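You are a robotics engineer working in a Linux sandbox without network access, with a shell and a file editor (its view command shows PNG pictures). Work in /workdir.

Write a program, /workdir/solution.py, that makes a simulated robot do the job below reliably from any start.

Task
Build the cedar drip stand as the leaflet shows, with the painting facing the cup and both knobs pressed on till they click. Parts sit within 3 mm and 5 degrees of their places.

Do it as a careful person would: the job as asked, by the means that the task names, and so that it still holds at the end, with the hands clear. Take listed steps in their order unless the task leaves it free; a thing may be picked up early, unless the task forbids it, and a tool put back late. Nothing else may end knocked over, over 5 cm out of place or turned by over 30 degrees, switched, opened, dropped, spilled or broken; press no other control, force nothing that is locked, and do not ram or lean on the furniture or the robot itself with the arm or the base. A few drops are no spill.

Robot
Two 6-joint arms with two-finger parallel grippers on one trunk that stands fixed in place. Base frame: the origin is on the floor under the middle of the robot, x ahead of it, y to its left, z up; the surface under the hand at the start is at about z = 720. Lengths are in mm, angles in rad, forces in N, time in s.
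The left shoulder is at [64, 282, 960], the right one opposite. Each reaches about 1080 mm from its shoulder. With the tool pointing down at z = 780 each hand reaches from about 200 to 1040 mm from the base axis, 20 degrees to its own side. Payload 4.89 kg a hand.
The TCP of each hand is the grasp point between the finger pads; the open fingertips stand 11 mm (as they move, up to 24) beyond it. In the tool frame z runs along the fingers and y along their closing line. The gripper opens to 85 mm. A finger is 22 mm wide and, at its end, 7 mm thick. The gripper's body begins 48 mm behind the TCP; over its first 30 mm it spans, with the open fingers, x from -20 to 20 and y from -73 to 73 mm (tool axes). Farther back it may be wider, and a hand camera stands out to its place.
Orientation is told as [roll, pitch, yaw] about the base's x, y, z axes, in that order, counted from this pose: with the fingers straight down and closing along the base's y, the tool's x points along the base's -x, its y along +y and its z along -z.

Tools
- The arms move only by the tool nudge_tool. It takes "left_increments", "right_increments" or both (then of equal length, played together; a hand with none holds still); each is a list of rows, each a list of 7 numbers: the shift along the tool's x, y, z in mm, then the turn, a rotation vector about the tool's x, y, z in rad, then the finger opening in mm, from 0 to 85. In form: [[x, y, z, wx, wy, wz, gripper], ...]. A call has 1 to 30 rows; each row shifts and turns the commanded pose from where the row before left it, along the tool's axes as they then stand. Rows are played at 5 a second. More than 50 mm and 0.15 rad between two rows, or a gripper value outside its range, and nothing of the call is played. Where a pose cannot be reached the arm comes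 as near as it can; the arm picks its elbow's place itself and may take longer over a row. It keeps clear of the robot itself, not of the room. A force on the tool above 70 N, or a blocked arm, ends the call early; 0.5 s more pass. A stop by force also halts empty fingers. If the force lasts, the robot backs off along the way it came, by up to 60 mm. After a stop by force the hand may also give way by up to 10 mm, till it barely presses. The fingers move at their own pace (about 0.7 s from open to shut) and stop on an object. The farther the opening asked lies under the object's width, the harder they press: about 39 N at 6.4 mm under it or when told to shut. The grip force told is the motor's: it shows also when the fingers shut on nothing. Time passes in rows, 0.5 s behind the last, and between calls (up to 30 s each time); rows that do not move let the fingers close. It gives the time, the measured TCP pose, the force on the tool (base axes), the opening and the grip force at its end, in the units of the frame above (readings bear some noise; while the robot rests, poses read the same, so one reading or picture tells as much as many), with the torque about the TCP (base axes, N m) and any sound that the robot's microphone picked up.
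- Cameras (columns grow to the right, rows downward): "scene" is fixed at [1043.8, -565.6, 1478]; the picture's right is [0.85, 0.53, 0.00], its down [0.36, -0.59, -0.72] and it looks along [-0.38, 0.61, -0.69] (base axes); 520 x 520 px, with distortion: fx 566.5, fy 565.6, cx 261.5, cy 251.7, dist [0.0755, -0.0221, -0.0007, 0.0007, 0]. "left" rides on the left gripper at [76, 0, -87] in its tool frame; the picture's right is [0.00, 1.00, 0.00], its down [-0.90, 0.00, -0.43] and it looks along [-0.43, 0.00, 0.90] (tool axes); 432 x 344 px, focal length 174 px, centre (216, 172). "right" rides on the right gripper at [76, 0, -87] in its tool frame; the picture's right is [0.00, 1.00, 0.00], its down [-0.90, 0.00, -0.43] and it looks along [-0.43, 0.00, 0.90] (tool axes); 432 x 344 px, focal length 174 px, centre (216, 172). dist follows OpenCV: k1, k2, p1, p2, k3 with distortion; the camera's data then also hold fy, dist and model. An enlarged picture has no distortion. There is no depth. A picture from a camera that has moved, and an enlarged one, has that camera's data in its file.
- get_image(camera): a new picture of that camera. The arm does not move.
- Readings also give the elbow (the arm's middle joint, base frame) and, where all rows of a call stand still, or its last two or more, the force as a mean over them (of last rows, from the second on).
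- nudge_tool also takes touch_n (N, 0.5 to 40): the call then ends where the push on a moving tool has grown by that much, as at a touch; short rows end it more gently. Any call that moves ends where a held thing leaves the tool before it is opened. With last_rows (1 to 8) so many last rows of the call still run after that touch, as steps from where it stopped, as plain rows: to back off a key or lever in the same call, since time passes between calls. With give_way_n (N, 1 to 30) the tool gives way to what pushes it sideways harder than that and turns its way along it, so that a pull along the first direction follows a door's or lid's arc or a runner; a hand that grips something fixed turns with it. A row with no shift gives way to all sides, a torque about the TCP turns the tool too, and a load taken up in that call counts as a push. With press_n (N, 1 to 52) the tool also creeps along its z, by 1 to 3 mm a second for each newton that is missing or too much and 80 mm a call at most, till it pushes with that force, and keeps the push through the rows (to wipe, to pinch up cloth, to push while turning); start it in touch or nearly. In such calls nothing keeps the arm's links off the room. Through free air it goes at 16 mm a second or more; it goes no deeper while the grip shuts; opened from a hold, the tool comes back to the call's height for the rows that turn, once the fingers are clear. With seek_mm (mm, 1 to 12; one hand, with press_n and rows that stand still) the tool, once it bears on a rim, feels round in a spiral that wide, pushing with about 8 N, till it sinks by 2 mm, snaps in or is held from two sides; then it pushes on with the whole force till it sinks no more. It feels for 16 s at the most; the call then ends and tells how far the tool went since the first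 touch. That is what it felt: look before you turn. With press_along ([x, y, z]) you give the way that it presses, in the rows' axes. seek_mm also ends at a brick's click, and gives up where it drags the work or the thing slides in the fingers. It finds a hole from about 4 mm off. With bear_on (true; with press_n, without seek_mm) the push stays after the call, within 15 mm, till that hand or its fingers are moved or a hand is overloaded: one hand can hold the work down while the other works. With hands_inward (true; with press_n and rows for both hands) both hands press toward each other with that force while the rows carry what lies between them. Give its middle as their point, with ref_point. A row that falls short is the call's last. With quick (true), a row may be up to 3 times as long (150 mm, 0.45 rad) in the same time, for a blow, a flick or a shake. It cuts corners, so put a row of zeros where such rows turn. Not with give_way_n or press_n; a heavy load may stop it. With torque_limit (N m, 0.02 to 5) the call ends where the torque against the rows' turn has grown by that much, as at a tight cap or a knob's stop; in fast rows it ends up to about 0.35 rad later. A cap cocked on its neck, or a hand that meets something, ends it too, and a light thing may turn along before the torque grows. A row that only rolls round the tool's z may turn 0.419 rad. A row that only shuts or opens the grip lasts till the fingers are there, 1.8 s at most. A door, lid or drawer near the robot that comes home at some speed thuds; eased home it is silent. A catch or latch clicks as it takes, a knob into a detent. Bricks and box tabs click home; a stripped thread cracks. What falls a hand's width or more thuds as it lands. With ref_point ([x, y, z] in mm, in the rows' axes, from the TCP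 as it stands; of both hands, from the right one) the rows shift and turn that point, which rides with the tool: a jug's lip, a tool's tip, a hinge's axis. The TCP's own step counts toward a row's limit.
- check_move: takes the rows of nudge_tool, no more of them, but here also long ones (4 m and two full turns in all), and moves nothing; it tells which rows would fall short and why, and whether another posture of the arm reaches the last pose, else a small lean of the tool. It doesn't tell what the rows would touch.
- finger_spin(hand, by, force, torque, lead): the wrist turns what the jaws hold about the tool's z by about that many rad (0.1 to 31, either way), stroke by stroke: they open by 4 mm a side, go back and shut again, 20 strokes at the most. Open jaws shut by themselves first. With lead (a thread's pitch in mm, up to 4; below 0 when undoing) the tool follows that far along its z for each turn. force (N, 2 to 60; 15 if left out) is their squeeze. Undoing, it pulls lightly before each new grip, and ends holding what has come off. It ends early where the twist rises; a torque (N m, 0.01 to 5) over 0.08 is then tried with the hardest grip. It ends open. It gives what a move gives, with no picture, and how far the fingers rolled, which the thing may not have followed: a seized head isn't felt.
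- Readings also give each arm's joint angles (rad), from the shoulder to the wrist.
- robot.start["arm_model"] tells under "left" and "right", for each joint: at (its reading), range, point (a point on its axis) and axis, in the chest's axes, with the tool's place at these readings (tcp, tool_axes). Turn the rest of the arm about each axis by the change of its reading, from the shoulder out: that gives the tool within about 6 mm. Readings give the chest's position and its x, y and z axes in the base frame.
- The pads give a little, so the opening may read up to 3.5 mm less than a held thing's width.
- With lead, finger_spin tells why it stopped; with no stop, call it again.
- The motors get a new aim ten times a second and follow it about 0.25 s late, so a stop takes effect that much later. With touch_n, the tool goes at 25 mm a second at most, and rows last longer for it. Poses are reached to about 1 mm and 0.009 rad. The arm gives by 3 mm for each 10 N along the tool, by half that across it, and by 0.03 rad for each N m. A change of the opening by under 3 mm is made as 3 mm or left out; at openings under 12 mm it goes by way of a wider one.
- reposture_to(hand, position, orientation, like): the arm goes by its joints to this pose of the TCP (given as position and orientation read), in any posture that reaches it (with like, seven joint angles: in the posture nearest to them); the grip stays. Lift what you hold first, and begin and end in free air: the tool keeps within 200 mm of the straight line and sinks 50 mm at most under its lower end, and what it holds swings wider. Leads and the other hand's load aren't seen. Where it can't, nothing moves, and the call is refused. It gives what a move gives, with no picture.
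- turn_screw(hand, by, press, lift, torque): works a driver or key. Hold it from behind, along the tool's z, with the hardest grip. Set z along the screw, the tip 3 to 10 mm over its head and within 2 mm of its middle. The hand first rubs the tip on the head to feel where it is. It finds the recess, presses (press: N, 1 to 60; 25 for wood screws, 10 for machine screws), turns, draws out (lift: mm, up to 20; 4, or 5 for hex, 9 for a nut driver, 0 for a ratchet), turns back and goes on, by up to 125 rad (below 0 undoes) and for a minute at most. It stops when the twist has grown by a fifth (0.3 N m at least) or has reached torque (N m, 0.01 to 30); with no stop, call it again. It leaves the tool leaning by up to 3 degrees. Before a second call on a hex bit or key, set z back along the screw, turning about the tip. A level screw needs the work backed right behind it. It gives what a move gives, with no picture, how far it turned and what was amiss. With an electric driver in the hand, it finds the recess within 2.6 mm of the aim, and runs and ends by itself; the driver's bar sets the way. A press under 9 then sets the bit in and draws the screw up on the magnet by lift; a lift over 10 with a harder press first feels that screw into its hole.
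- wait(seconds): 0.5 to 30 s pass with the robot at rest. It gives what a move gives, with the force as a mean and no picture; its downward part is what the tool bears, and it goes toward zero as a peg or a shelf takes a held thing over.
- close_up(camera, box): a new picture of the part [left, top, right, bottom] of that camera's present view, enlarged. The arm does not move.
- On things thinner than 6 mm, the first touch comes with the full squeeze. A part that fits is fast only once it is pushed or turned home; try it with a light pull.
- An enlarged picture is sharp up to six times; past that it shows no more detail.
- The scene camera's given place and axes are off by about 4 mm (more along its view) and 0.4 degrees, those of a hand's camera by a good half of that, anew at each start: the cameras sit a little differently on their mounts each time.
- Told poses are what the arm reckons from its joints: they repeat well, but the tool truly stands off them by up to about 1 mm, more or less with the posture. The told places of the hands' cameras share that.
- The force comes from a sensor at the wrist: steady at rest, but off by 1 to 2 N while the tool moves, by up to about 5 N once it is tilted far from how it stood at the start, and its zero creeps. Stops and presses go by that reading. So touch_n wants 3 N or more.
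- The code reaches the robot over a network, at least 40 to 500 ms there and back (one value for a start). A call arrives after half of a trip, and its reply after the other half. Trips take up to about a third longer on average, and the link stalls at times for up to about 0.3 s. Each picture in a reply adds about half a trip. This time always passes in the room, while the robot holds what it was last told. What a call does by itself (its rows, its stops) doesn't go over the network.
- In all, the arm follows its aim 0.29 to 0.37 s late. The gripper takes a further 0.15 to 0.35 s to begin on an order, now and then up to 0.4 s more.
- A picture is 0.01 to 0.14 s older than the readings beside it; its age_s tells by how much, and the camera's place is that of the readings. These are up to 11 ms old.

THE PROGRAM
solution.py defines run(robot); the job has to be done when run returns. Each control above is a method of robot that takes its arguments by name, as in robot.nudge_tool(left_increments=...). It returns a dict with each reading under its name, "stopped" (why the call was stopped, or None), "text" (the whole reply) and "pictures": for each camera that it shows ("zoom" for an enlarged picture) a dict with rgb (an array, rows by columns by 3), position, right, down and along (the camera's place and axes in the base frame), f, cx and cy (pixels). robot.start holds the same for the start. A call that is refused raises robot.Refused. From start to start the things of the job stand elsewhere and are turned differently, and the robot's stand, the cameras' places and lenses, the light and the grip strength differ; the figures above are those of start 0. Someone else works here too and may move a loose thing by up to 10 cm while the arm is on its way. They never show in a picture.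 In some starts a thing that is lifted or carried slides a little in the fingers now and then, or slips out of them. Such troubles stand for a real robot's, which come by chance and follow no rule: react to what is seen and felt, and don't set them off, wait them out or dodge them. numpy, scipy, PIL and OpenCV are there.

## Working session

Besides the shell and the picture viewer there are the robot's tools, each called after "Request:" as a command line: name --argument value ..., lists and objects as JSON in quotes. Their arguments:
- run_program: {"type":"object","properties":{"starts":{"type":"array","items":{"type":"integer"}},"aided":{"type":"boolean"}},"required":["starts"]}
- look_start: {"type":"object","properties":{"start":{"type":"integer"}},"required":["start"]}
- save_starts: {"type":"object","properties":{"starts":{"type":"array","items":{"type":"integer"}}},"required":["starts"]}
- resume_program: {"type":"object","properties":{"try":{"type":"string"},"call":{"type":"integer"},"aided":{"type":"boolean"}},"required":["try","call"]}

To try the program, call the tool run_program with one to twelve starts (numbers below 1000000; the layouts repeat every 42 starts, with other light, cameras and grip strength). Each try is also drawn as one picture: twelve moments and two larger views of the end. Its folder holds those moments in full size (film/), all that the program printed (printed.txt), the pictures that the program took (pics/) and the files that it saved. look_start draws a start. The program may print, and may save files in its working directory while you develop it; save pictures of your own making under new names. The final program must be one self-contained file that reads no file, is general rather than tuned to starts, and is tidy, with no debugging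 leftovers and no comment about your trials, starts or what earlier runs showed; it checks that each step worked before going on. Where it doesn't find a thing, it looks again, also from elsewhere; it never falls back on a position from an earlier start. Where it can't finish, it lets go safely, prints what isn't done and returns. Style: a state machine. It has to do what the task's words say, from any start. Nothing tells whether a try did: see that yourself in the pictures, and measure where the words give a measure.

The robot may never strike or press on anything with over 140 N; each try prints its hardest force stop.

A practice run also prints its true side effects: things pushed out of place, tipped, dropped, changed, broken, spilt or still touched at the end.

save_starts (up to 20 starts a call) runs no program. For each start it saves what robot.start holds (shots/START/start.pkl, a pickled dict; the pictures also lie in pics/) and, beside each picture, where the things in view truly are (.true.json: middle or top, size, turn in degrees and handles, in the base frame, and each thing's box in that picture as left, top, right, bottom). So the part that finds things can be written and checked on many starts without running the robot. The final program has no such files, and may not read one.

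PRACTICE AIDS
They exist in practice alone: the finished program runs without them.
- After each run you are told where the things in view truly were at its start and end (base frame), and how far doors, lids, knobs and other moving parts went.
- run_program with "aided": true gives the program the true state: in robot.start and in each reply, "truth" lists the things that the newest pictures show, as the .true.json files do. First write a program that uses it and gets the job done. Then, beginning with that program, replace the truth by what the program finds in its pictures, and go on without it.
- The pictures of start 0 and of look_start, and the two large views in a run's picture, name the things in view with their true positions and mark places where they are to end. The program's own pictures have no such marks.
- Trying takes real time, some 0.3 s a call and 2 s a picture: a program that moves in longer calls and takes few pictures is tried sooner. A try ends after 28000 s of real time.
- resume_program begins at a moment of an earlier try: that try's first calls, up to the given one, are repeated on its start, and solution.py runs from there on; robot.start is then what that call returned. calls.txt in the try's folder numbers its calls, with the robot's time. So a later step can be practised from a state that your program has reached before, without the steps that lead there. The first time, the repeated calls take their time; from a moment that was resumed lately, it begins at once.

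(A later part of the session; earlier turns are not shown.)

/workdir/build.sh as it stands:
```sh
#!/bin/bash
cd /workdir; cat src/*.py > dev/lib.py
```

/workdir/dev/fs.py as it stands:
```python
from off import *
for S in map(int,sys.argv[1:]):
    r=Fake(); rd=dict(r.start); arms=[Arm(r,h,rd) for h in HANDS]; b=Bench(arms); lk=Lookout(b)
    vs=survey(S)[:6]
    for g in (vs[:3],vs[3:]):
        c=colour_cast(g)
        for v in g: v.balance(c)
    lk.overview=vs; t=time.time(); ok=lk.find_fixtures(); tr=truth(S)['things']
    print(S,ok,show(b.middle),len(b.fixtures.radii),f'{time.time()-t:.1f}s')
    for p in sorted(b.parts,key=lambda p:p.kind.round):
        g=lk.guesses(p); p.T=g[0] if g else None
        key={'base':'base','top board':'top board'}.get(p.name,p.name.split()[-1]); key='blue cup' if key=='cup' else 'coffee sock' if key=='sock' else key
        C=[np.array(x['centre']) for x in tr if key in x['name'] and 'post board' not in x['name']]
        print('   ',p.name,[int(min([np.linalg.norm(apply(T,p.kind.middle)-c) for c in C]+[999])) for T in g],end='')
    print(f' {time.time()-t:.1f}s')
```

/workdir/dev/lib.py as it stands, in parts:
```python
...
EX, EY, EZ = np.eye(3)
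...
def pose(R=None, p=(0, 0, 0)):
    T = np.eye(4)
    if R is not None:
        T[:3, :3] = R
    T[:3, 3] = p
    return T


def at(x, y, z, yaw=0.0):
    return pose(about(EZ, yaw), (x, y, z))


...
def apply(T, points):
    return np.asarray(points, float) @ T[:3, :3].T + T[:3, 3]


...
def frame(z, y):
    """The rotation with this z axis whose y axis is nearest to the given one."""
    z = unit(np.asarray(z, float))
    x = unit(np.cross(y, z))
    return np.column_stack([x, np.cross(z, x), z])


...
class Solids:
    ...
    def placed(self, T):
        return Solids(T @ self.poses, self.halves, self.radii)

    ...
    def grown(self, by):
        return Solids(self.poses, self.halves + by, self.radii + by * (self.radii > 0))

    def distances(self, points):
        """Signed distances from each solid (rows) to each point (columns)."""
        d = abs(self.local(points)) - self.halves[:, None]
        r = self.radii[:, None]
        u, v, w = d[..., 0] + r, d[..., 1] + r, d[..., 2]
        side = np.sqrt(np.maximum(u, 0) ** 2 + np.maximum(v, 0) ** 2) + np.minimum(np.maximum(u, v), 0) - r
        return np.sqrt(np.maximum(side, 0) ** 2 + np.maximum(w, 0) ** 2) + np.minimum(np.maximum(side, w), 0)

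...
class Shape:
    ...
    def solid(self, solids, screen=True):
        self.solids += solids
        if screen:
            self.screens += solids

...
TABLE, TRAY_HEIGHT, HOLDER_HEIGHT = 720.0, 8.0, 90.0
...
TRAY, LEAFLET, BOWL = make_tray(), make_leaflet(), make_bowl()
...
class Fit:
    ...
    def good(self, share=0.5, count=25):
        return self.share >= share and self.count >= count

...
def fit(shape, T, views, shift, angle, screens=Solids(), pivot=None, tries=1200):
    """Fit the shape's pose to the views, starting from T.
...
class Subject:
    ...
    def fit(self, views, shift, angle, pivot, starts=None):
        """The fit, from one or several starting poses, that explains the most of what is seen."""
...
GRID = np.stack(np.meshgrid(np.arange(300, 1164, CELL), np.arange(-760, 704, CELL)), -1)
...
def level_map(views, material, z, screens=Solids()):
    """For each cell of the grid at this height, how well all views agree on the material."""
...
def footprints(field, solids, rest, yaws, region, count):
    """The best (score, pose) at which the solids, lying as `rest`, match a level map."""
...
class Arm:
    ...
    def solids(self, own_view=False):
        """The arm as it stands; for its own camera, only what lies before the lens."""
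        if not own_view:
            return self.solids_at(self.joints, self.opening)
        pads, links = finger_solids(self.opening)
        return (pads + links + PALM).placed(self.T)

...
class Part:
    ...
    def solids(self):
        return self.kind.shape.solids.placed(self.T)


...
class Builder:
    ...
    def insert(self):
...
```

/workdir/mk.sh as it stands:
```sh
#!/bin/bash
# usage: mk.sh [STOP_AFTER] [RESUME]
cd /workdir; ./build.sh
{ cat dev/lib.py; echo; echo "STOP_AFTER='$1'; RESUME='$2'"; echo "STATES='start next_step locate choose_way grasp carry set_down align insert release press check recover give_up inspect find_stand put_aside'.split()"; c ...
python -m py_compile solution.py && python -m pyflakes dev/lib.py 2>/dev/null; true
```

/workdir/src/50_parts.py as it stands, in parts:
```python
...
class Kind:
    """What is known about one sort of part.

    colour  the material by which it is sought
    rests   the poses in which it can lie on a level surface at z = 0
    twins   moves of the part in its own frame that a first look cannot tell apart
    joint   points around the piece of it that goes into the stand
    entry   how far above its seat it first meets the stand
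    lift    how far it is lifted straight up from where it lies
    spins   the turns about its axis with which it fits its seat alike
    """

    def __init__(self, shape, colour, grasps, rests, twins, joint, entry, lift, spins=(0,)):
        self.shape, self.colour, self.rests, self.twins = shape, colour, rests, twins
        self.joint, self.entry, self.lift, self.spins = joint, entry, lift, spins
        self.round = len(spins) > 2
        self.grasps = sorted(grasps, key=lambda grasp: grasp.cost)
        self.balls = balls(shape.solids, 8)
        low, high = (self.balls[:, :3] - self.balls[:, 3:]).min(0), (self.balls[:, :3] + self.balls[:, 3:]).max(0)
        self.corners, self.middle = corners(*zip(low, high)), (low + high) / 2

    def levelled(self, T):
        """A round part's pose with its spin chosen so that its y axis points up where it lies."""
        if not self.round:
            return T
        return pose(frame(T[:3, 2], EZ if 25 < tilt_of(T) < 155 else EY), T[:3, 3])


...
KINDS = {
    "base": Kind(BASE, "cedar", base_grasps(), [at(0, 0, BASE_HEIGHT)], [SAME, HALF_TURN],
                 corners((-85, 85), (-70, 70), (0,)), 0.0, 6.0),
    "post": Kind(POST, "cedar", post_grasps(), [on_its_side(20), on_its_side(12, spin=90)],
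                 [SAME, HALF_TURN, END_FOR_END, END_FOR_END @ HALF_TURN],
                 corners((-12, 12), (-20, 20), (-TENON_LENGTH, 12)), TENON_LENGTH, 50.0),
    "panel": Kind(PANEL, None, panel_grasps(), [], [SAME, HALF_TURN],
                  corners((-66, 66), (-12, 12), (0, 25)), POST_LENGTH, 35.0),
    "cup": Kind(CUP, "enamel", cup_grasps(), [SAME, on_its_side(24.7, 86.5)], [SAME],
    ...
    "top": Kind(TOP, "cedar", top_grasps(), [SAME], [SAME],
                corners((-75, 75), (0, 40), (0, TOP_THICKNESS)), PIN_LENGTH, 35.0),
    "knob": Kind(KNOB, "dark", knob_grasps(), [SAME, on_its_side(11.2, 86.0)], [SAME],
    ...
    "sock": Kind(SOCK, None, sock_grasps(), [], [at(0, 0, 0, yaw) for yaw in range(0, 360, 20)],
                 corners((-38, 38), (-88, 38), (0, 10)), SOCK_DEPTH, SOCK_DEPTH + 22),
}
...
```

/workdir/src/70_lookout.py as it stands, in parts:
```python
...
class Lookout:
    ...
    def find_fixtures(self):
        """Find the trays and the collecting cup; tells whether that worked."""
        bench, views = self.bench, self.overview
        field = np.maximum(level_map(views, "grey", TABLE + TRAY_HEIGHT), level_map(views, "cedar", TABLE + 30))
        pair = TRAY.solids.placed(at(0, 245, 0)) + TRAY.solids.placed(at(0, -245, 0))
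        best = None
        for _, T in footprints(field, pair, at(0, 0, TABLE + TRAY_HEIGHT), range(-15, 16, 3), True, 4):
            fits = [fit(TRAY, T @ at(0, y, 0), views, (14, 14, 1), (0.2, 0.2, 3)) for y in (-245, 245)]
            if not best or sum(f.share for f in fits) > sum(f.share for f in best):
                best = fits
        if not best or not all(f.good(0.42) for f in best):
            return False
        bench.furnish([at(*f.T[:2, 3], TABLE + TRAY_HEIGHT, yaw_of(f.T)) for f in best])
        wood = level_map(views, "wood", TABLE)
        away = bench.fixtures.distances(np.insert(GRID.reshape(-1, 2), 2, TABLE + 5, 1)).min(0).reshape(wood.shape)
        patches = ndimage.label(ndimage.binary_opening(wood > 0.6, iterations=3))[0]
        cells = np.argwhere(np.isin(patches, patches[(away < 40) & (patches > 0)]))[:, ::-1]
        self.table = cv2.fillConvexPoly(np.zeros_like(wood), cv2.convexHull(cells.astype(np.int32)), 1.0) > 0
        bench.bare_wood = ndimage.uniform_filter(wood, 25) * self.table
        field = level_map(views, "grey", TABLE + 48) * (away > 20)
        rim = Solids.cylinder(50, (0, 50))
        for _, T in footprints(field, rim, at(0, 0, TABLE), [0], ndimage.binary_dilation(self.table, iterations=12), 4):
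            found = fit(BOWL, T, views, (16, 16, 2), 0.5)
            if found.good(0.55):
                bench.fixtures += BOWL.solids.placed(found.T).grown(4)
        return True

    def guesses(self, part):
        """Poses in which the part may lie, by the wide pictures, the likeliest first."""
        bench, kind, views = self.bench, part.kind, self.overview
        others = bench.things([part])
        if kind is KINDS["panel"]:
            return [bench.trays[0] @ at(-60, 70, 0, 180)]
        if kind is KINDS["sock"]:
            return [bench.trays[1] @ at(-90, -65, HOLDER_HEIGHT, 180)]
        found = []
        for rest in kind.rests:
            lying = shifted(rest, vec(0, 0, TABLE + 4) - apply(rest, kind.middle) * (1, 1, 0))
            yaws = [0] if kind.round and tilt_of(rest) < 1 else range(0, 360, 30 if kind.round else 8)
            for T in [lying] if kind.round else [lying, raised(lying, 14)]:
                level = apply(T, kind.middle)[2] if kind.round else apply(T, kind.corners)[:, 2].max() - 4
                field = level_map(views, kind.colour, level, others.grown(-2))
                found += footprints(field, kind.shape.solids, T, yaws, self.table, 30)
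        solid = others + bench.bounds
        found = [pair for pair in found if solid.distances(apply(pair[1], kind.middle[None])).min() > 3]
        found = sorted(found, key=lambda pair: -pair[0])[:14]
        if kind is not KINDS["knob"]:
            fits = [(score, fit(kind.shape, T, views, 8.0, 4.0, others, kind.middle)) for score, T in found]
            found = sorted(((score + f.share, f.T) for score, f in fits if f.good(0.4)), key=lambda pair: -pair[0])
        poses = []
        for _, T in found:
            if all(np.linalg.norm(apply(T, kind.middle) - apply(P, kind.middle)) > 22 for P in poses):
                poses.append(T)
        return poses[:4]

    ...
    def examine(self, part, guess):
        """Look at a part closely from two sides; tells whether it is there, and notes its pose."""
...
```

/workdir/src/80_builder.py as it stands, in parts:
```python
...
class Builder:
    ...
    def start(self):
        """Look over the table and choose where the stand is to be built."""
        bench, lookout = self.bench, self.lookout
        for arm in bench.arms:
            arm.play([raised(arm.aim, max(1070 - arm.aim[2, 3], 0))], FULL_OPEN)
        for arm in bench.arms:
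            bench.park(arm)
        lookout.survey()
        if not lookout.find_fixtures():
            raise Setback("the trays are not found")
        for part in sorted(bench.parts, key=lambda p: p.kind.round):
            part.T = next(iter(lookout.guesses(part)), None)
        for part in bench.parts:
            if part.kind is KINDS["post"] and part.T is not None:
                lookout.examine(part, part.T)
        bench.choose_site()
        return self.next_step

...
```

View /workdir/pics/m.png

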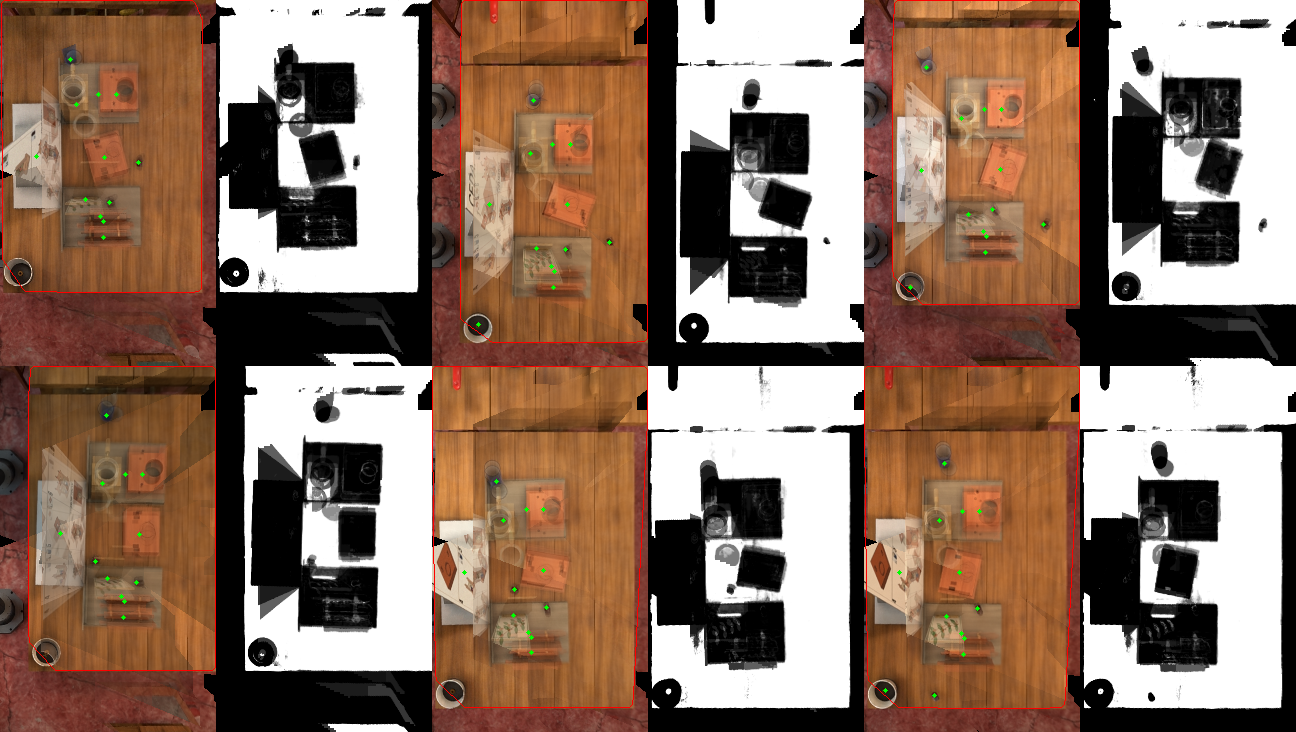

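```bash
cd /workdir; python - <<'E'
import re
p='src/70_lookout.py'; s=open(p).read()
old=s[s.index('        wood = level_map(views, "wood", TABLE)\n'):s.index('        return True\n\n    def guesses')]
new='''        cells = np.insert(GRID.reshape(-1, 2), 2, TABLE + 5, 1)
        away = bench.fixtures.distances(cells).min(0).reshape(GRID.shape[:2])
        self.table = (abs(GRID - bench.middle[:2, 3] - (22, 8)) < (378, 540)).all(-1)
        bench.bare_wood = ndimage.uniform_filter(level_map(views, "wood", TABLE) * self.table, 25)
        field = level_map(views, "grey", TABLE + 48) * (away > 20)
        for _, T in footprints(field, BOWL.solids, at(0, 0, TABLE), [0], self.table, 4):
            found = fit(BOWL, T, views, (16, 16, 2), 0.5)
            if found.good(0.55):
                bench.fixtures += BOWL.solids.placed(found.T).grown(4)
'''
s=s.replace(old,new)
s=s.replace('''                field = level_map(views, kind.colour, level, others.grown(-2))
''','''                field = level_map(views, kind.colour, level, others.grown(-2)) * self.table
''')
open(p,'w').write(s)
E
./build.sh; cd dev; ls ../runs; python fs.py 1 2 3 6 7 & python fs.py 9 11 13 17 19; wait
```

```text
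002_start1
003_start6
004_start0
005_start0
006_start0
006_start10
007_start1
007_start11
007_start13
007_start17
007_start19
007_start2
007_start3
007_start6
007_start7
007_start9
9 True [780.49  31.06 720.  ] yaw -0.92 z [  0.   0. 100.] 11 2.1s
    base [1, 263]    first post [5, 9]    second post [1]    panel [1]    top board [2, 37]    sock [1]    cup [0, 221]    first knob [4, 8, 490, 62]    second knob [8, 490, 62, 435] 29.0s
11 True [755.65  27.64 720.  ] yaw 2.24 z [  0.   0. 100.] 11 2.0s
    base [0, 240]    first post [7, 1]    second post [8]    panel [1]    top board [2]    sock [0]    cup [2, 350]    first knob [2, 7, 668, 480]    second knob [7, 668, 480, 306] 31.8s
13 True [ 680.54 -116.9   720.  ] yaw 1.37 z [  0.   0. 100.] 11 2.0s
    base [1, 242]    first post [0]    second post []    panel [0]    top board [1]    sock [1]    cup [1, 237]    first knob [2, 9, 479, 162]    second knob [9, 479, 162, 127] 27.6s
17 True [ 690.99 -122.77  720.  ] yaw -0.69 z [  0.   0. 100.] 11 2.3s
    base [0, 259]    first post [0, 351]    second post [351]    panel [0]    top board [1]    sock [0]    cup [1, 273, 658]    first knob [8, 2, 566, 125]    second knob [2, 566, 125, 131] 31.3s
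19 True [ 735.34 -115.2   720.  ] yaw -0.11 z [  0.   0. 100.] 11 2.6s
    base [1, 249]    first post [734]    second post [0]    panel [0]    top board [1, 280, 38, 258]    sock [1]    cup [0, 105, 102]    first knob [2, 5, 137, 158]    second knob [5, 137, 158, 476] 31.5s
1 True [698.24  81.3  720.  ] yaw 0.74 z [  0.   0. 100.] 12 2.3s
    base [0, 257]    first post [0, 0, 390, 696]    second post [0, 390, 696]    panel [0]    top board [0]    sock [0]    cup [5, 600, 248]    first knob [2, 8, 306, 255]    second knob [8, 306, 255, 483] 28.7s
2 True [ 778.25 -118.56  720.  ] yaw -0.72 z [  0.   0. 100.] 12 1.4s
    base [1, 242]    first post [9]    second post []    panel [1]    top board [1]    sock [1]    cup [1, 638]    first knob [11, 5, 580, 167]    second knob [5, 580, 167, 128] 31.3s
3 True [778.98  21.63 720.  ] yaw -0.43 z [  0.   0. 100.] 11 1.5s
    base [0, 242]    first post [6, 7]    second post [6, 585]    panel [0]    top board [1]    sock [0]    cup [4, 604]    first knob [3, 11, 127, 305]    second knob [11, 127, 305, 157] 28.3s
6 True [792.38  25.33 720.  ] yaw -1.57 z [  0.   0. 100.] 11 2.1s
    base [0, 240]    first post [0]    second post [0]    panel [0]    top board [0]    sock [1]    cup [2, 682, 305]    first knob [3, 9, 397, 440]    second knob [9, 397, 440, 550] 31.3s
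7 True [834.4 -66.8 720. ] yaw -0.05 z [  0.   0. 100.] 11 2.3s
    base [3, 240]    first post [4, 2]    second post [2]    panel [2]    top board [3, 241]    sock [2]    cup [2, 597, 244]    first knob [4, 9, 448, 138]    second knob [9, 448, 138, 264] 34.0s
```

```bash
cd /workdir; python - <<'E'
p='src/70_lookout.py'; s=open(p).read()
old=s[s.index('        if kind is KINDS["panel"]:\n'):s.index('        for rest in kind.rests:\n')]
new='''        found = [(1.0, bench.trays[tray] @ T) for tray, T in kind.stores]
'''
s=s.replace(old,new)
s=s.replace('''        if kind is not KINDS["knob"]:
            fits''','''        if kind.colour in ("cedar", "enamel"):
            fits''')
s=s.replace('''        solid = others + bench.bounds
        found = [pair for pair in found if solid.distances(apply(pair[1], kind.middle[None])).min() > 3]
''','''        solid = others + bench.bounds
        found = [pair for pair in found if solid.distances(apply(pair[1], kind.middle[None])).min() > 3 or not kind.rests]
''')
open(p,'w').write(s)
p='src/50_parts.py'; s=open(p).read()
s=s.replace('''    spins   the turns about its axis with which it fits its seat alike
''','''    spins   the turns about its axis with which it fits its seat alike
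    stores  the holders that the trays have for it, as (tray, pose on that tray)
''')
s=s.replace("entry, lift, spins=(0,)):","entry, lift, spins=(0,), stores=()):")
s=s.replace("self.joint, self.entry, self.lift, self.spins = joint, entry, lift, spins","self.joint, self.entry, self.lift, self.spins, self.stores = joint, entry, lift, spins, stores")
s=s.replace("TENON_LENGTH, 50.0),","TENON_LENGTH, 50.0,\n                 stores=[(0, pose(frame(-EX, -EZ), (94, y, 28))) for y in (-19, -82)]),")
s=s.replace("POST_LENGTH, 35.0),","POST_LENGTH, 35.0, stores=[(0, at(-60, 70, 0, 180))]),")
s=s.replace("PIN_LENGTH, 35.0),","PIN_LENGTH, 35.0, stores=[(1, at(70, 0, 12, 90))]),")
s=s.replace("SOCK_DEPTH + 22),","SOCK_DEPTH + 22,\n                 stores=[(1, at(-90, -65, HOLDER_HEIGHT, 180))]),")
open(p,'w').write(s)
p='src/80_builder.py'; s=open(p).read()
s=s.replace('''        for part in bench.parts:
            if part.kind is KINDS["post"] and part.T is not None:
                lookout.examine(part, part.T)
''','')
open(p,'w').write(s)
E
./build.sh; cd dev; python fs.py 1 2 3 6 7 & python fs.py 9 11 13 17 19; wait
```

```text
9 True [780.49  31.06 720.  ] yaw -0.92 z [  0.   0. 100.] 11 2.3s
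    base [1, 263]    first post [1, 2]    second post [2]    panel [1]    top board [2, 38]    sock [1]    cup [0, 221]    first knob [4, 8, 490, 435]    second knob [8, 490, 435, 93] 29.9s
11 True [755.65  27.64 720.  ] yaw 2.24 z [  0.   0. 100.] 11 2.2s
    base [0, 240]    first post [1, 1]    second post [1]    panel [1]    top board [2]    sock [0]    cup [2, 350]    first knob [2, 7, 668, 480]    second knob [7, 668, 480, 306] 32.4s
13 True [ 680.54 -116.9   720.  ] yaw 1.37 z [  0.   0. 100.] 11 1.8s
    base [1, 242]    first post [0, 1]    second post [1]    panel [0]    top board [1]    sock [1]    cup [1, 237]    first knob [2, 9, 479, 335]    second knob [9, 479, 335, 136] 30.0s
17 True [ 690.99 -122.77  720.  ] yaw -0.69 z [  0.   0. 100.] 11 1.9s
    base [0, 259]    first post [0, 1]    second post [1, 348]    panel [0]    top board [1, 39]    sock [0]    cup [1, 273, 658]    first knob [8, 2, 566, 187]    second knob [2, 566, 187, 123] 31.8s
19 True [ 735.34 -115.2   720.  ] yaw -0.11 z [  0.   0. 100.] 11 2.2s
    base [1, 249]    first post [1, 0, 469]    second post [0, 734]    panel [0]    top board [1, 258]    sock [1]    cup [0, 105, 102]    first knob [2, 5, 476, 360]    second knob [5, 476, 360, 309] 28.7s
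1 True [698.24  81.3  720.  ] yaw 0.74 z [  0.   0. 100.] 12 2.5s
    base [0, 257]    first post [0, 0, 390, 649]    second post [0, 390, 696]    panel [0]    top board [0]    sock [0]    cup [5, 600, 248]    first knob [2, 8, 306, 255]    second knob [8, 306, 255, 483] 29.8s
2 True [ 778.25 -118.56  720.  ] yaw -0.72 z [  0.   0. 100.] 12 2.0s
    base [1, 242]    first post [1, 2]    second post [2]    panel [1]    top board [1]    sock [1]    cup [1, 638]    first knob [11, 5, 580, 180]    second knob [5, 580, 180, 627] 33.6s
3 True [778.98  21.63 720.  ] yaw -0.43 z [  0.   0. 100.] 11 1.6s
    base [0, 242]    first post [1, 1]    second post [1, 383]    panel [0]    top board [1]    sock [0]    cup [4, 604]    first knob [3, 11, 127, 305]    second knob [11, 127, 305, 443] 30.7s
6 True [792.38  25.33 720.  ] yaw -1.57 z [  0.   0. 100.] 11 2.6s
    base [0, 240]    first post [0, 0]    second post [0]    panel [0]    top board [0]    sock [1]    cup [2, 682, 305]    first knob [3, 9, 397, 440]    second knob [9, 397, 440, 550] 32.2s
7 True [834.4 -66.8 720. ] yaw -0.05 z [  0.   0. 100.] 11 2.4s
    base [3, 240]    first post [3, 1]    second post [2]    panel [2]    top board [3, 241]    sock [2]    cup [2, 597, 244]    first knob [4, 9, 104, 448]    second knob [9, 104, 448, 264] 29.5s
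```

```bash
cd /workdir; ./mk.sh; tail -3 solution.py; ls runs | tail -2
```

```text
    try: b.run()
    except Exception: L(traceback.format_exc()); print(traceback.format_exc()[-600:])
    L('END calls', DEV['calls'], 'cpu', time.process_time())
007_start7
007_start9
```

Request:
run_program --starts '[1]'

```text
start 1: the program ran to its end; ended at 738 s after 299 calls; force stops 0; side effects: drip knob2 is still touched; picture: runs/008_start1/film.png
truly, at the start (base frame, mm): cedar stand base middle [719.0, 74.0, 732.0], turned 105.0 degrees; grooved post middle [714.0, -245.0, 756.0], turned 91.0 degrees; grooved post middle [713.0, -182.0, 756.0], turned 91.0 degrees; painted panel middle [641.0, -94.0, 788.0], turned -179.0 degrees; little blue cup middle [580.0, 465.0, 753.0], turned -83.0 degrees; cedar top board middle [765.0, 327.0, 747.0], turned 91.0 degrees; new coffee sock middle [605.0, 286.0, 786.0], turned -179.0 degrees; dark knob middle [738.0, -107.0, 740.0], turned -163.0 degrees; dark knob middle [852.0, 52.0, 732.0], turned -17.0 degrees; sock board middle [695.0, 326.0, 769.0], turned 91.0 degrees; post board middle [702.0, -164.0, 735.0], turned 91.0 degrees; drip stand leaflet middle [447.0, 78.0, 853.0], turned 91.0 degrees
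truly, at the end (base frame, mm): cedar stand base middle [669.0, 82.0, 732.0], turned -134.0 degrees; grooved post middle [726.0, 113.0, 824.0], turned -134.0 degrees; grooved post middle [640.0, 24.0, 825.0], turned 46.0 degrees; painted panel middle [684.0, 69.0, 800.0], turned -134.0 degrees; little blue cup middle [651.0, 99.0, 769.0], turned 53.0 degrees; cedar top board middle [669.0, 83.0, 907.0], turned -134.0 degrees; new coffee sock middle [605.0, 286.0, 786.0], turned -179.0 degrees; dark knob middle [726.0, 113.0, 930.0], turned -67.0 degrees; dark knob middle [853.0, 50.0, 732.0], turned -8.0 degrees; post board middle [702.0, -164.0, 735.0], turned 91.0 degrees; sock board middle [695.0, 326.0, 769.0], turned 91.0 degrees; drip stand leaflet middle [447.0, 78.0, 853.0], turned 91.0 degrees
truly, parts that move: corn mill crank turns from 0 (shut) to 360 (open) degrees: -0 at the start, -0 to -0 on the way, -0 at the end
DEV short 0.4
DEV check first post 0.94 1.23 [ 0.68  0.27 -0.58] 0.8196443003198377
DEV short 0.9
DEV check second post 0.82 0.79 [0.55 0.39 0.46] 0.8252228764507251
DEV short 0.7
DEV check panel 1.05 0.29 [-1.02 -0.19  0.14] 0.9550241489216471
DEV short -0.3
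DEV check cup 1.14 0.50 [0.73 0.67 0.56] 0.9528451593048924
DEV short -0.2
DEV check top board 0.33 0.43 [-0.29  0.14  0.03] 0.8655784766685558
DEV short 1.9
DEV touched [-0.4 -0.1 -1.3]
DEV pressed [ 1.2 -0.1 -3.1] clock: 638.7
left_position: [727.6, 113.6, 969.1]
left_orientation: [0.021, 0.0, -1.567]
left_ft_force: [-3.6, 3.2, 50.2]
left_mean force: [-2.89, 2.53, 39.78]
left_ft_torque: [-0.02, 0.08, -0.01]
left_opening: 0.0
left_finger_force: 23.4
left_joint angles: [0.248, 0.602, 0.0, 1.232, 1.852, 1.574, -1.319]
left_elbow: [292.1, 353.9, 1309.9]
right_position: [469.0, -440.7, 1161.4]
right_orientation: [-0.005, -0.002, 0.001]
right_ft_force: [-0.5, -0.3, -0.1]
right_mean force: [-0.53, -0.31, -0.11]
right_ft_torque: [0.05, -0.09, 0.02]
right_opening: 36.9
right_finger_force: 0.0
right_joint angles: [-0.379, -0.244, 0.0, 1.738, 1.496, 1.574, -0.382]
right_elbow: [-33.1, -375.0, 1371.9]
left joints allow a turn about the tool's z of: [1.745, -4.363]
chest position: [-1.2, -0.1, 960.0]
chest axes: [[1.0, 0.0, 0.0013], [0.0, 1.0, 0.0001], [-0.0013, -0.0001, 1.0]]
heard: snap
DEV check first knob 0.48 0.09 [-0.09 -0.23  0.41] 0.9627241128326139
setback with the second knob: it is not between the fingers
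not done: second knob, sock
```

View /workdir/runs/008_start1/film.png

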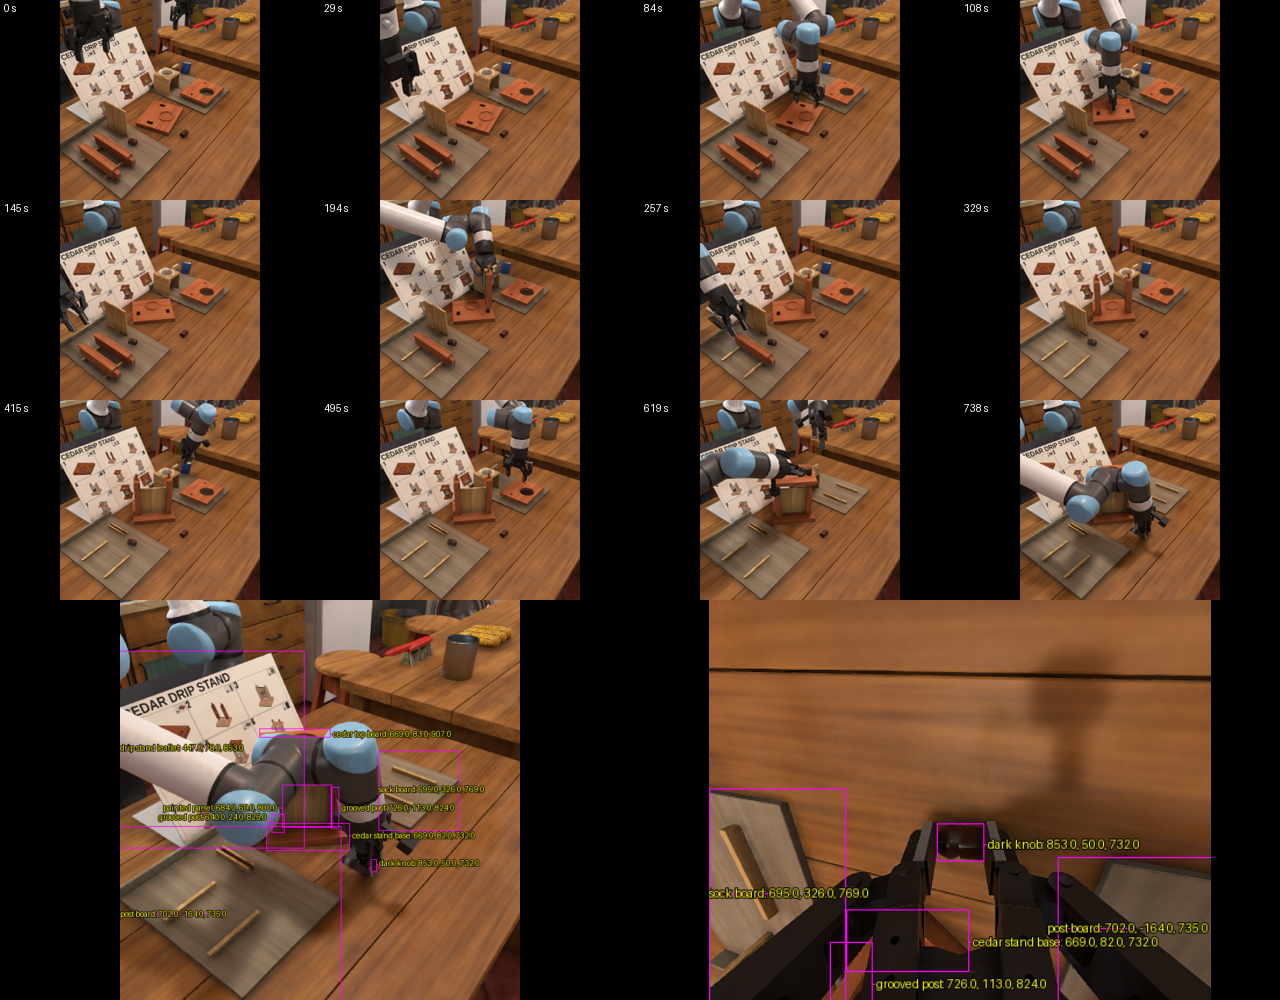

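```bash
cd /workdir; cut -c1-200 runs/008_start1/log.txt | head -150
```

```text
== start [] call 0 cpu 1
  1 t=1.1 nudge l n=2  p=[ 600.   369.7 1070.2] F=[-0.3 -0.4 -0.4] o=85.2  
  2 t=2.1 nudge r n=1  p=[ 635.3 -137.9 1070.1] F=[0.  0.1 0.1] o=85.2  
  3 t=4.2 nudge l n=7  p=[ 470.1  441.7 1159.8] F=[-0.2  0.4 -0.5] o=85.2  
  4 t=7.6 nudge r n=13  p=[ 470.5 -440.6 1159.4] F=[0.4 0.1 0.3] o=85.2  
  5 t=9.7 nudge l n=7  p=[ 569.7  419.9 1075.6] F=[-1.1  0.5  0.1] o=85.2  
  9 t=14.4 nudge l n=16  p=[ 800.1  329.6 1074.6] F=[-0.6  0.4 -0.4] o=85.2  
  11 t=17.2 nudge l n=8  p=[ 740.1   60.1 1074.4] F=[-0.3 -0.2 -0.4] o=85.2  
  13 t=22.3 nudge l n=20  p=[ 470.2  441.8 1160. ] F=[-0.1  0.  -0.7] o=85.2  
  14 t=24.4 nudge r n=7  p=[ 570.9 -419.8 1074.8] F=[-0.3 -0.1  0.2] o=85.2  
  18 t=29.3 nudge r n=16  p=[ 799.9 -329.7 1074.5] F=[ 0.2 -0.1  0.4] o=85.2  
  20 t=31.9 nudge r n=8  p=[ 739.3  -61.  1074.4] F=[ 0.4 -0.3 -0.3] o=85.2  
  22 t=37.0 nudge r n=20  p=[ 470.8 -441.7 1159.1] F=[ 0.4 -0.3 -0.2] o=85.2  
    base [718.9  73.6 739.7] yaw 104.8 z [-0.  0.  1.]
    first post [ 798.2 -244.4  754.9] yaw 90.8 z [-1.   -0.01  0.  ]
    second post [ 797.5 -181.4  755.2] yaw 90.8 z [-1.   -0.01  0.  ]
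    panel [640.7 -94.5 728. ] yaw -179.2 z [0. 0. 1.]
    cup [579.  465.8 717.2] yaw -0.0 z [0.06 0.02 1.  ]
    top board [765.3 327.3 739.4] yaw 90.9 z [-0. -0.  1.]
    first knob [ 736. -108.  724.] yaw 0.0 z [0. 0. 1.]
    second knob [1048.  620.  724.] yaw 0.0 z [0. 0. 1.]
    sock [605.8 259.8 818. ] yaw -179.1 z [0. 0. 1.]
    site [668.8  80.8 740. ] yaw -133.9 z [0. 0. 1.]
== next_step [] call 22 cpu 44
== locate [base] call 22 cpu 44
  23 t=70.3 nudge l n=13  p=[643.9 137.8 917.1] F=[-0.3  0.5  0.3] o=85.2  
  25 t=76.7 nudge l n=25  p=[715.4 -64.4 913.7] F=[ 1.6 -0.7 -2.1] o=85.2  
   fit#1 base views 2 share 0.87 n 1020 moved [-0.21  0.31  0.3 ] [ 0.31 -0.11  0.02] 0.4s
    at [718.7  73.3 740. ] yaw 104.8 z [0.01 0.   1.  ]
== choose_way [base] call 26 cpu 45
    plan left cost 0.00 final True mating False grasp [  0. -24.  20.] z [-0. -0. -1.] x [-1.  0.  0.] goal [668.8  80.8 740. ] yaw -133.9 z [0. 0. 1.]
== grasp [base] call 26 cpu 45
  27 t=78.7 nudge l n=1  p=[715.4 -64.4 913.7] F=[ 2.  -0.7 -1.7] o=72.4  
  28 t=84.2 nudge l n=24  p=[742.   79.4 814.2] F=[-1.1  0.4 -0.2] o=72.4  
   fit#2 base views 1 share 0.98 n 314 moved [ 0.64  0.07 -0.91] [-0.28 -0.17  0.16] 0.0s
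  30 t=90.7 nudge l n=26 {'touch_n': 3.0} p=[742.4  79.  755.1] F=[-1.7  0.6  2.1] o=72.4 stopped in row 26 (left hand): the force on the tool changed by as much as was asked; the commanded pose now l
  31 t=91.7 nudge l n=1  p=[742.   79.1 758.5] F=[ 0.1  0.2 -0.3] o=72.4  
  32 t=94.1 nudge l n=1  p=[742.   78.9 759. ] F=[-1.4  0.1 -0.1] o=58.9  
  33 t=95.0 nudge l n=1  p=[741.8  79.3 763.7] F=[-0.8  0.6 -4.1] o=58.9  
== carry [base] call 33 cpu 46
   fit#3 base views 1 share 0.92 n 215 moved [1.08 0.28 0.05] [-0.24 -0.23  0.09] 0.1s
  35 t=102.5 nudge l n=30  p=[669.9  94.  777.7] F=[-0.8 -0.1 -3.5] o=58.9  
  36 t=105.0 nudge l n=9  p=[651.8  98.1 766.2] F=[-0.5  0.6 -2.9] o=58.9  
== set_down [base] call 36 cpu 46
  37 t=106.8 nudge l n=5 {'touch_n': 4.0} p=[651.5  98.4 759. ] F=[-0.1  0.  -3.1] o=58.9 stopped in row 5 (left hand): the force on the tool changed by as much as was asked; the commanded pose now li
== release [base] call 37 cpu 46
  38 t=108.1 nudge l n=1  p=[651.5  98.4 759.2] F=[-0.2  0.2 -0.3] o=71.6  
  39 t=110.1 nudge l n=5  p=[651.8  98.3 814.5] F=[-0.4 -0.1 -0.3] o=71.6  
== check [base] call 39 cpu 46
  41 t=116.6 nudge l n=24  p=[581.2 -28.5 912.6] F=[ 1.5 -0.4 -1.7] o=71.6  
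   fit#4 base views 2 share 0.86 n 833 moved [-0.1  -0.55  0.84] [ 0.22  0.08 -0.08] 0.4s
== next_step [base] call 42 cpu 47
== locate [first post] call 42 cpu 47
  43 t=124.0 nudge l n=30  p=[ 566.6  337.2 1111.9] F=[ 0.4  0.5 -0.7] o=71.6  
  44 t=128.0 nudge l n=16  p=[ 470.7  440.6 1160. ] F=[-0.2  0.7 -0.8] o=71.6  
  46 t=134.9 nudge r n=26  p=[ 748.4 -103.8  892.1] F=[ 1.   0.4 -0.3] o=85.2  
   fit#5 post views 2 share 0.76 n 941 moved [ 0.26 -0.05  0.1 ] [-0.23 -0.11 -0.93] 0.7s
    at [ 798.1 -244.   755.2] yaw 90.9 z [-1.   -0.01 -0.  ]
== choose_way [first post] call 47 cpu 49
    plan right cost 1.02 final True mating True grasp [ -0. -18. 116.] z [ 0.    0.72 -0.69] x [0.   0.69 0.72] goal [725.3 112.2 739.9] yaw -133.8 z [0. 0. 1.]
== grasp [first post] call 47 cpu 49
  48 t=137.6 nudge r n=1  p=[ 748.4 -103.8  892.2] F=[ 0.8  0.1 -0.2] o=36.4  
  49 t=144.6 nudge r n=30  p=[ 646.4 -246.2  878.6] F=[-0.2 -1.7  0.6] o=36.4  
  50 t=146.1 nudge r n=4  p=[ 644.2 -245.8  811.5] F=[-0.3 -1.5  0.8] o=36.4  
   fit#6 post views 1 share 0.86 n 384 moved [ 0.23 -0.63  0.14] [-0.   -0.17 -0.19] 0.0s
  52 t=150.3 nudge r n=14 {'touch_n': 5.0} p=[ 682.8 -246.   772.9] F=[-0.5 -0.9  0.8] o=36.4  
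  53 t=151.6 nudge r n=1  p=[ 682.8 -246.   772.9] F=[-0.8 -1.   0.8] o=24.0  
  54 t=153.3 nudge r n=5  p=[ 681.6 -245.3  822.8] F=[-0.4 -1.4 -0.4] o=24.0  
== carry [first post] call 54 cpu 50
  55 t=160.2 nudge r n=30  p=[711.7 124.6 909.1] F=[-0.6 -1.7 -0.6] o=24.0  
== align [first post] call 55 cpu 50
  58 t=168.7 nudge l n=30  p=[ 733.6  275.6 1166.3] F=[ 0.2  1.3 -0.4] o=71.6  
  59 t=170.7 nudge l n=6  p=[ 808.3  293.3 1007.6] F=[-0.1  0.8 -0.2] o=71.6  
  61 t=179.0 nudge l n=30  p=[ 613.8    0.8 1236.3] F=[ 0.8  0.  -0.6] o=71.6  
  62 t=180.9 nudge l n=6  p=[ 701.7  -62.5 1059.4] F=[ 1.   0.2 -1. ] o=71.6  
   fit#7 stand views 1 share 0.91 n 257 moved [0.19 0.78 0.08] [ 0.01 -0.13 -0.08] 0.0s
   fit#8 stand views 1 share 0.93 n 106 moved [ 0.65  0.43 -0.02] [0.02 0.   0.04] 0.0s
   fit#9 post views 2 share 0.75 n 962 moved [ 0.39  0.37 -0.64] [ 0.33 -0.54  0.05] 0.7s
  64 t=182.9 nudge r n=1  p=[712.7 125.3 909.6] F=[ 0.2 -1.4 -0.7] o=24.0  
  65 t=185.1 nudge r n=7 {'touch_n': 5.0} p=[713.1 124.7 882.5] F=[ 0.3 -1.3  0.1] o=24.0  
  67 t=193.8 nudge l n=30  p=[ 724.9  207.9 1178.1] F=[-0.2  1.  -0.1] o=71.6  
  68 t=196.7 nudge l n=10  p=[804.2 222.1 828.3] F=[ 0.   1.1 -0.2] o=71.6  
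  70 t=209.3 nudge l n=24  p=[803.9 253.1 909.8] F=[-0.4  0.9 -0.6] o=71.6  
   fit#10 stand views 1 share 1.00 n 102 moved [-0.37 -0.06 -0.03] [-0.01 -0.02 -0.03] 0.0s
   fit#11 stand views 1 share 0.95 n 133 moved [-0.9  -0.63 -0.07] [0.   0.   0.15] 0.0s
   fit#12 post views 2 share 0.91 n 252 moved [-1.23 -0.64  0.61] [-0.35  0.16  0.05] 0.1s
== insert [first post] call 71 cpu 62
  72 t=210.5 nudge r n=1  p=[712.7 125.1 875.9] F=[-0.4 -1.3  0.1] o=24.0  
  73 t=211.4 nudge r n=1  p=[712.1 124.1 875.8] F=[-0.1 -1.1  0.3] o=24.0  
  74 t=212.4 nudge r n=1  p=[712.8 124.8 875.6] F=[ 0.3 -1.1  0. ] o=24.0  
  75 t=213.3 nudge r n=1  p=[712.4 124.  875.6] F=[-0.1 -1.   0. ] o=24.0  
  76 t=214.3 nudge r n=1  p=[711.9 124.1 874.8] F=[-0.1 -1.2  0.2] o=24.0  
  77 t=215.2 nudge r n=1  p=[713.1 124.8 875.5] F=[ 0.2 -1.3 -0.4] o=24.0  
  78 t=218.2 nudge r n=10 {'touch_n': 6.0} p=[712.3 124.5 855.3] F=[ 0.3 -0.8  0.7] o=24.0 stopped in row 10 (right hand): the force on the tool changed by as much as was asked; the commanded pose now
== release [first post] call 78 cpu 62
  79 t=219.5 nudge r n=1  p=[712.3 124.3 855.2] F=[ 0.1 -0.9  0.6] o=36.4  
  80 t=221.2 nudge r n=5  p=[683.  151.5 893.4] F=[ 0.6 -1.3  0.3] o=36.4  
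== check [first post] call 80 cpu 62
  83 t=230.1 nudge l n=30  p=[ 698.    23.2 1120.5] F=[ 0.   0.4 -1.5] o=71.6  
  84 t=231.0 nudge l n=1  p=[ 713.    14.5 1089.3] F=[ 0.1  0.3 -1.3] o=71.6  
   fit#13 stand views 1 share 0.96 n 269 moved [-0.44 -0.25 -0.2 ] [ 0.02 -0.04  0.08] 0.0s
   fit#14 stand views 1 share 0.93 n 114 moved [ 0.23 -0.15 -0.02] [0.03 0.01 0.03] 0.0s
   fit#15 post views 2 share 0.82 n 891 moved [ 0.35  0.02 -0.58] [ 0.17 -0.22 -1.2 ] 0.1s
== next_step [first post] call 85 cpu 64
== locate [second post] call 85 cpu 64
  86 t=238.5 nudge l n=30  p=[ 476.   433.8 1172.3] F=[ 0.  -0.3 -0.5] o=71.6  
  87 t=239.9 nudge l n=3  p=[ 470.3  442.3 1160.1] F=[-1.2  0.3 -0.2] o=71.6  
  89 t=247.5 nudge r n=28  p=[ 771.9 -172.1  948.5] F=[0.4 1.1 0.6] o=36.4  
   fit#16 post views 2 share 0.81 n 835 moved [ 0.95 -0.23  0.77] [-0.21  0.13 -0.35] 0.7s
    at [ 796.7 -180.6  755.7] yaw 90.7 z [-1.   -0.01 -0.  ]
== choose_way [second post] call 90 cpu 66
    plan right cost 0.64 final True mating True grasp [ -0. -11. 115.] z [ 0.    0.82 -0.57] x [0.   0.57 0.82] goal [640.5  23.4 739.9] yaw 46.4 z [0. 0. 1.]
== grasp [second post] call 90 cpu 66
  91 t=249.4 nudge l n=1  p=[ 470.6  442.4 1159.8] F=[-0.4  0.5  0. ] o=71.6  
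  92 t=250.3 nudge r n=1  p=[ 772.  -172.1  948.3] F=[0.6 1.3 0.4] o=36.4  
  93 t=257.2 nudge r n=30  p=[ 650.6 -181.6  811.3] F=[-0.1 -0.7  1.2] o=36.4  
   fit#17 post views 1 share 0.88 n 401 moved [-0.34 -0.99 -0.45] [ 0.12 -0.23 -0.42] 0.1s
  95 t=261.3 nudge r n=14 {'touch_n': 5.0} p=[ 681.8 -182.   766.7] F=[ 0.  -1.1  0.9] o=36.4  
  96 t=263.4 nudge r n=1  p=[ 681.7 -182.   766.8] F=[-0.3 -1.4  1.9] o=24.0  
  97 t=265.1 nudge r n=5  p=[ 682.  -182.   816.4] F=[ 0.1 -1.1 -0.3] o=24.0  
== carry [second post] call 97 cpu 67
  98 t=272.0 nudge r n=30  p=[ 598.8    5.4 1060.6] F=[ 1.3  2.6 -0.4] o=24.0  
  99 t=273.7 nudge r n=5  p=[648.5  16.3 908.4] F=[ 1.7  2.5 -0.7] o=24.0  
== align [second post] call 99 cpu 67
  102 t=281.4 nudge l n=26  p=[ 459.8  -10.4 1027. ] F=[ 2.  -0.3 -1.8] o=71.6  
   fit#18 stand views 1 share 0.84 n 117 moved [-0.65 -0.25  0.01] [-0.01 -0.04 -0.09] 0.0s
   fit#19 stand views 1 share 0.70 n 996 moved [0.72 0.32 0.04] [-0.03  0.12  0.05] 0.1s
   fit#20 post views 2 share 0.66 n 1079 moved [-0.78  0.05 -1.43] [-0.44 -0.09  0.15] 0.7s
  104 t=283.5 nudge r n=1  p=[648.   16.3 908.9] F=[ 1.4  2.8 -1.2] o=24.0  
  105 t=285.6 nudge r n=7 {'touch_n': 5.0} p=[648.3  16.5 881.2] F=[ 1.8  3.  -0.7] o=24.0  
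  108 t=294.7 nudge l n=30  p=[683.6 146.7 911.1] F=[0.  1.4 0.1] o=71.6  
  109 t=295.9 nudge l n=2  p=[686.6 146.8 867.9] F=[-0.6  0.9  0.3] o=71.6  
   fit#21 stand views 1 share 0.91 n 196 moved [-0.19 -0.28 -0.05] [-0.03 -0.   -0.07] 0.0s
   fit#22 stand views 1 share 0.93 n 92 moved [-0.16  0.41  0.08] [ 0.04 -0.02 -0.1 ] 0.0s
   fit#23 post views 2 share 0.83 n 392 moved [0.29 0.97 1.15] [ 0.09  0.43 -0.23] 0.1s
== insert [second post] call 110 cpu 71
  111 t=297.2 nudge r n=1  p=[648.4  14.9 875.2] F=[ 1.7  3.1 -0.1] o=24.0  
  112 t=298.1 nudge r n=1  p=[648.3  15.  875.2] F=[ 1.4  2.9 -0.2] o=24.0  
  113 t=299.1 nudge r n=1  p=[647.4  14.2 874.9] F=[ 1.4  3.  -0.7] o=24.0  
  114 t=300.0 nudge r n=1  p=[648.1  14.9 875.7] F=[ 1.6  2.7 -0.7] o=24.0  
  115 t=302.7 nudge r n=10 {'touch_n': 6.0} p=[648.1  15.  855.6] F=[1.6 2.4 0.7] o=24.0 stopped in row 10 (right hand): the force on the tool changed by as much as was asked; the commanded pose now  
== release [second post] call 115 cpu 71
  116 t=304.1 nudge r n=1  p=[648.1  15.  855.6] F=[1.5 2.4 0.6] o=36.0  
  117 t=305.8 nudge r n=5  p=[680.1 -16.9 886.9] F=[1.9 3.3 0. ] o=36.0  
== check [second post] call 117 cpu 71
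   fit#24 stand views 1 share 0.91 n 85 moved [-0.15  0.23 -0.08] [ 0.04  0.03 -0.29] 0.0s
   fit#25 stand views 1 share 0.83 n 285 moved [-0.26 -0.01  0.06] [-0.07  0.    0.01] 0.1s
   fit#26 post views 2 share 0.83 n 797 moved [ 0.39 -0.04  0.46] [ 0.29 -0.11 -0.73] 0.1s
== next_step [second post] call 119 cpu 72
== locate [panel] call 119 cpu 72
```

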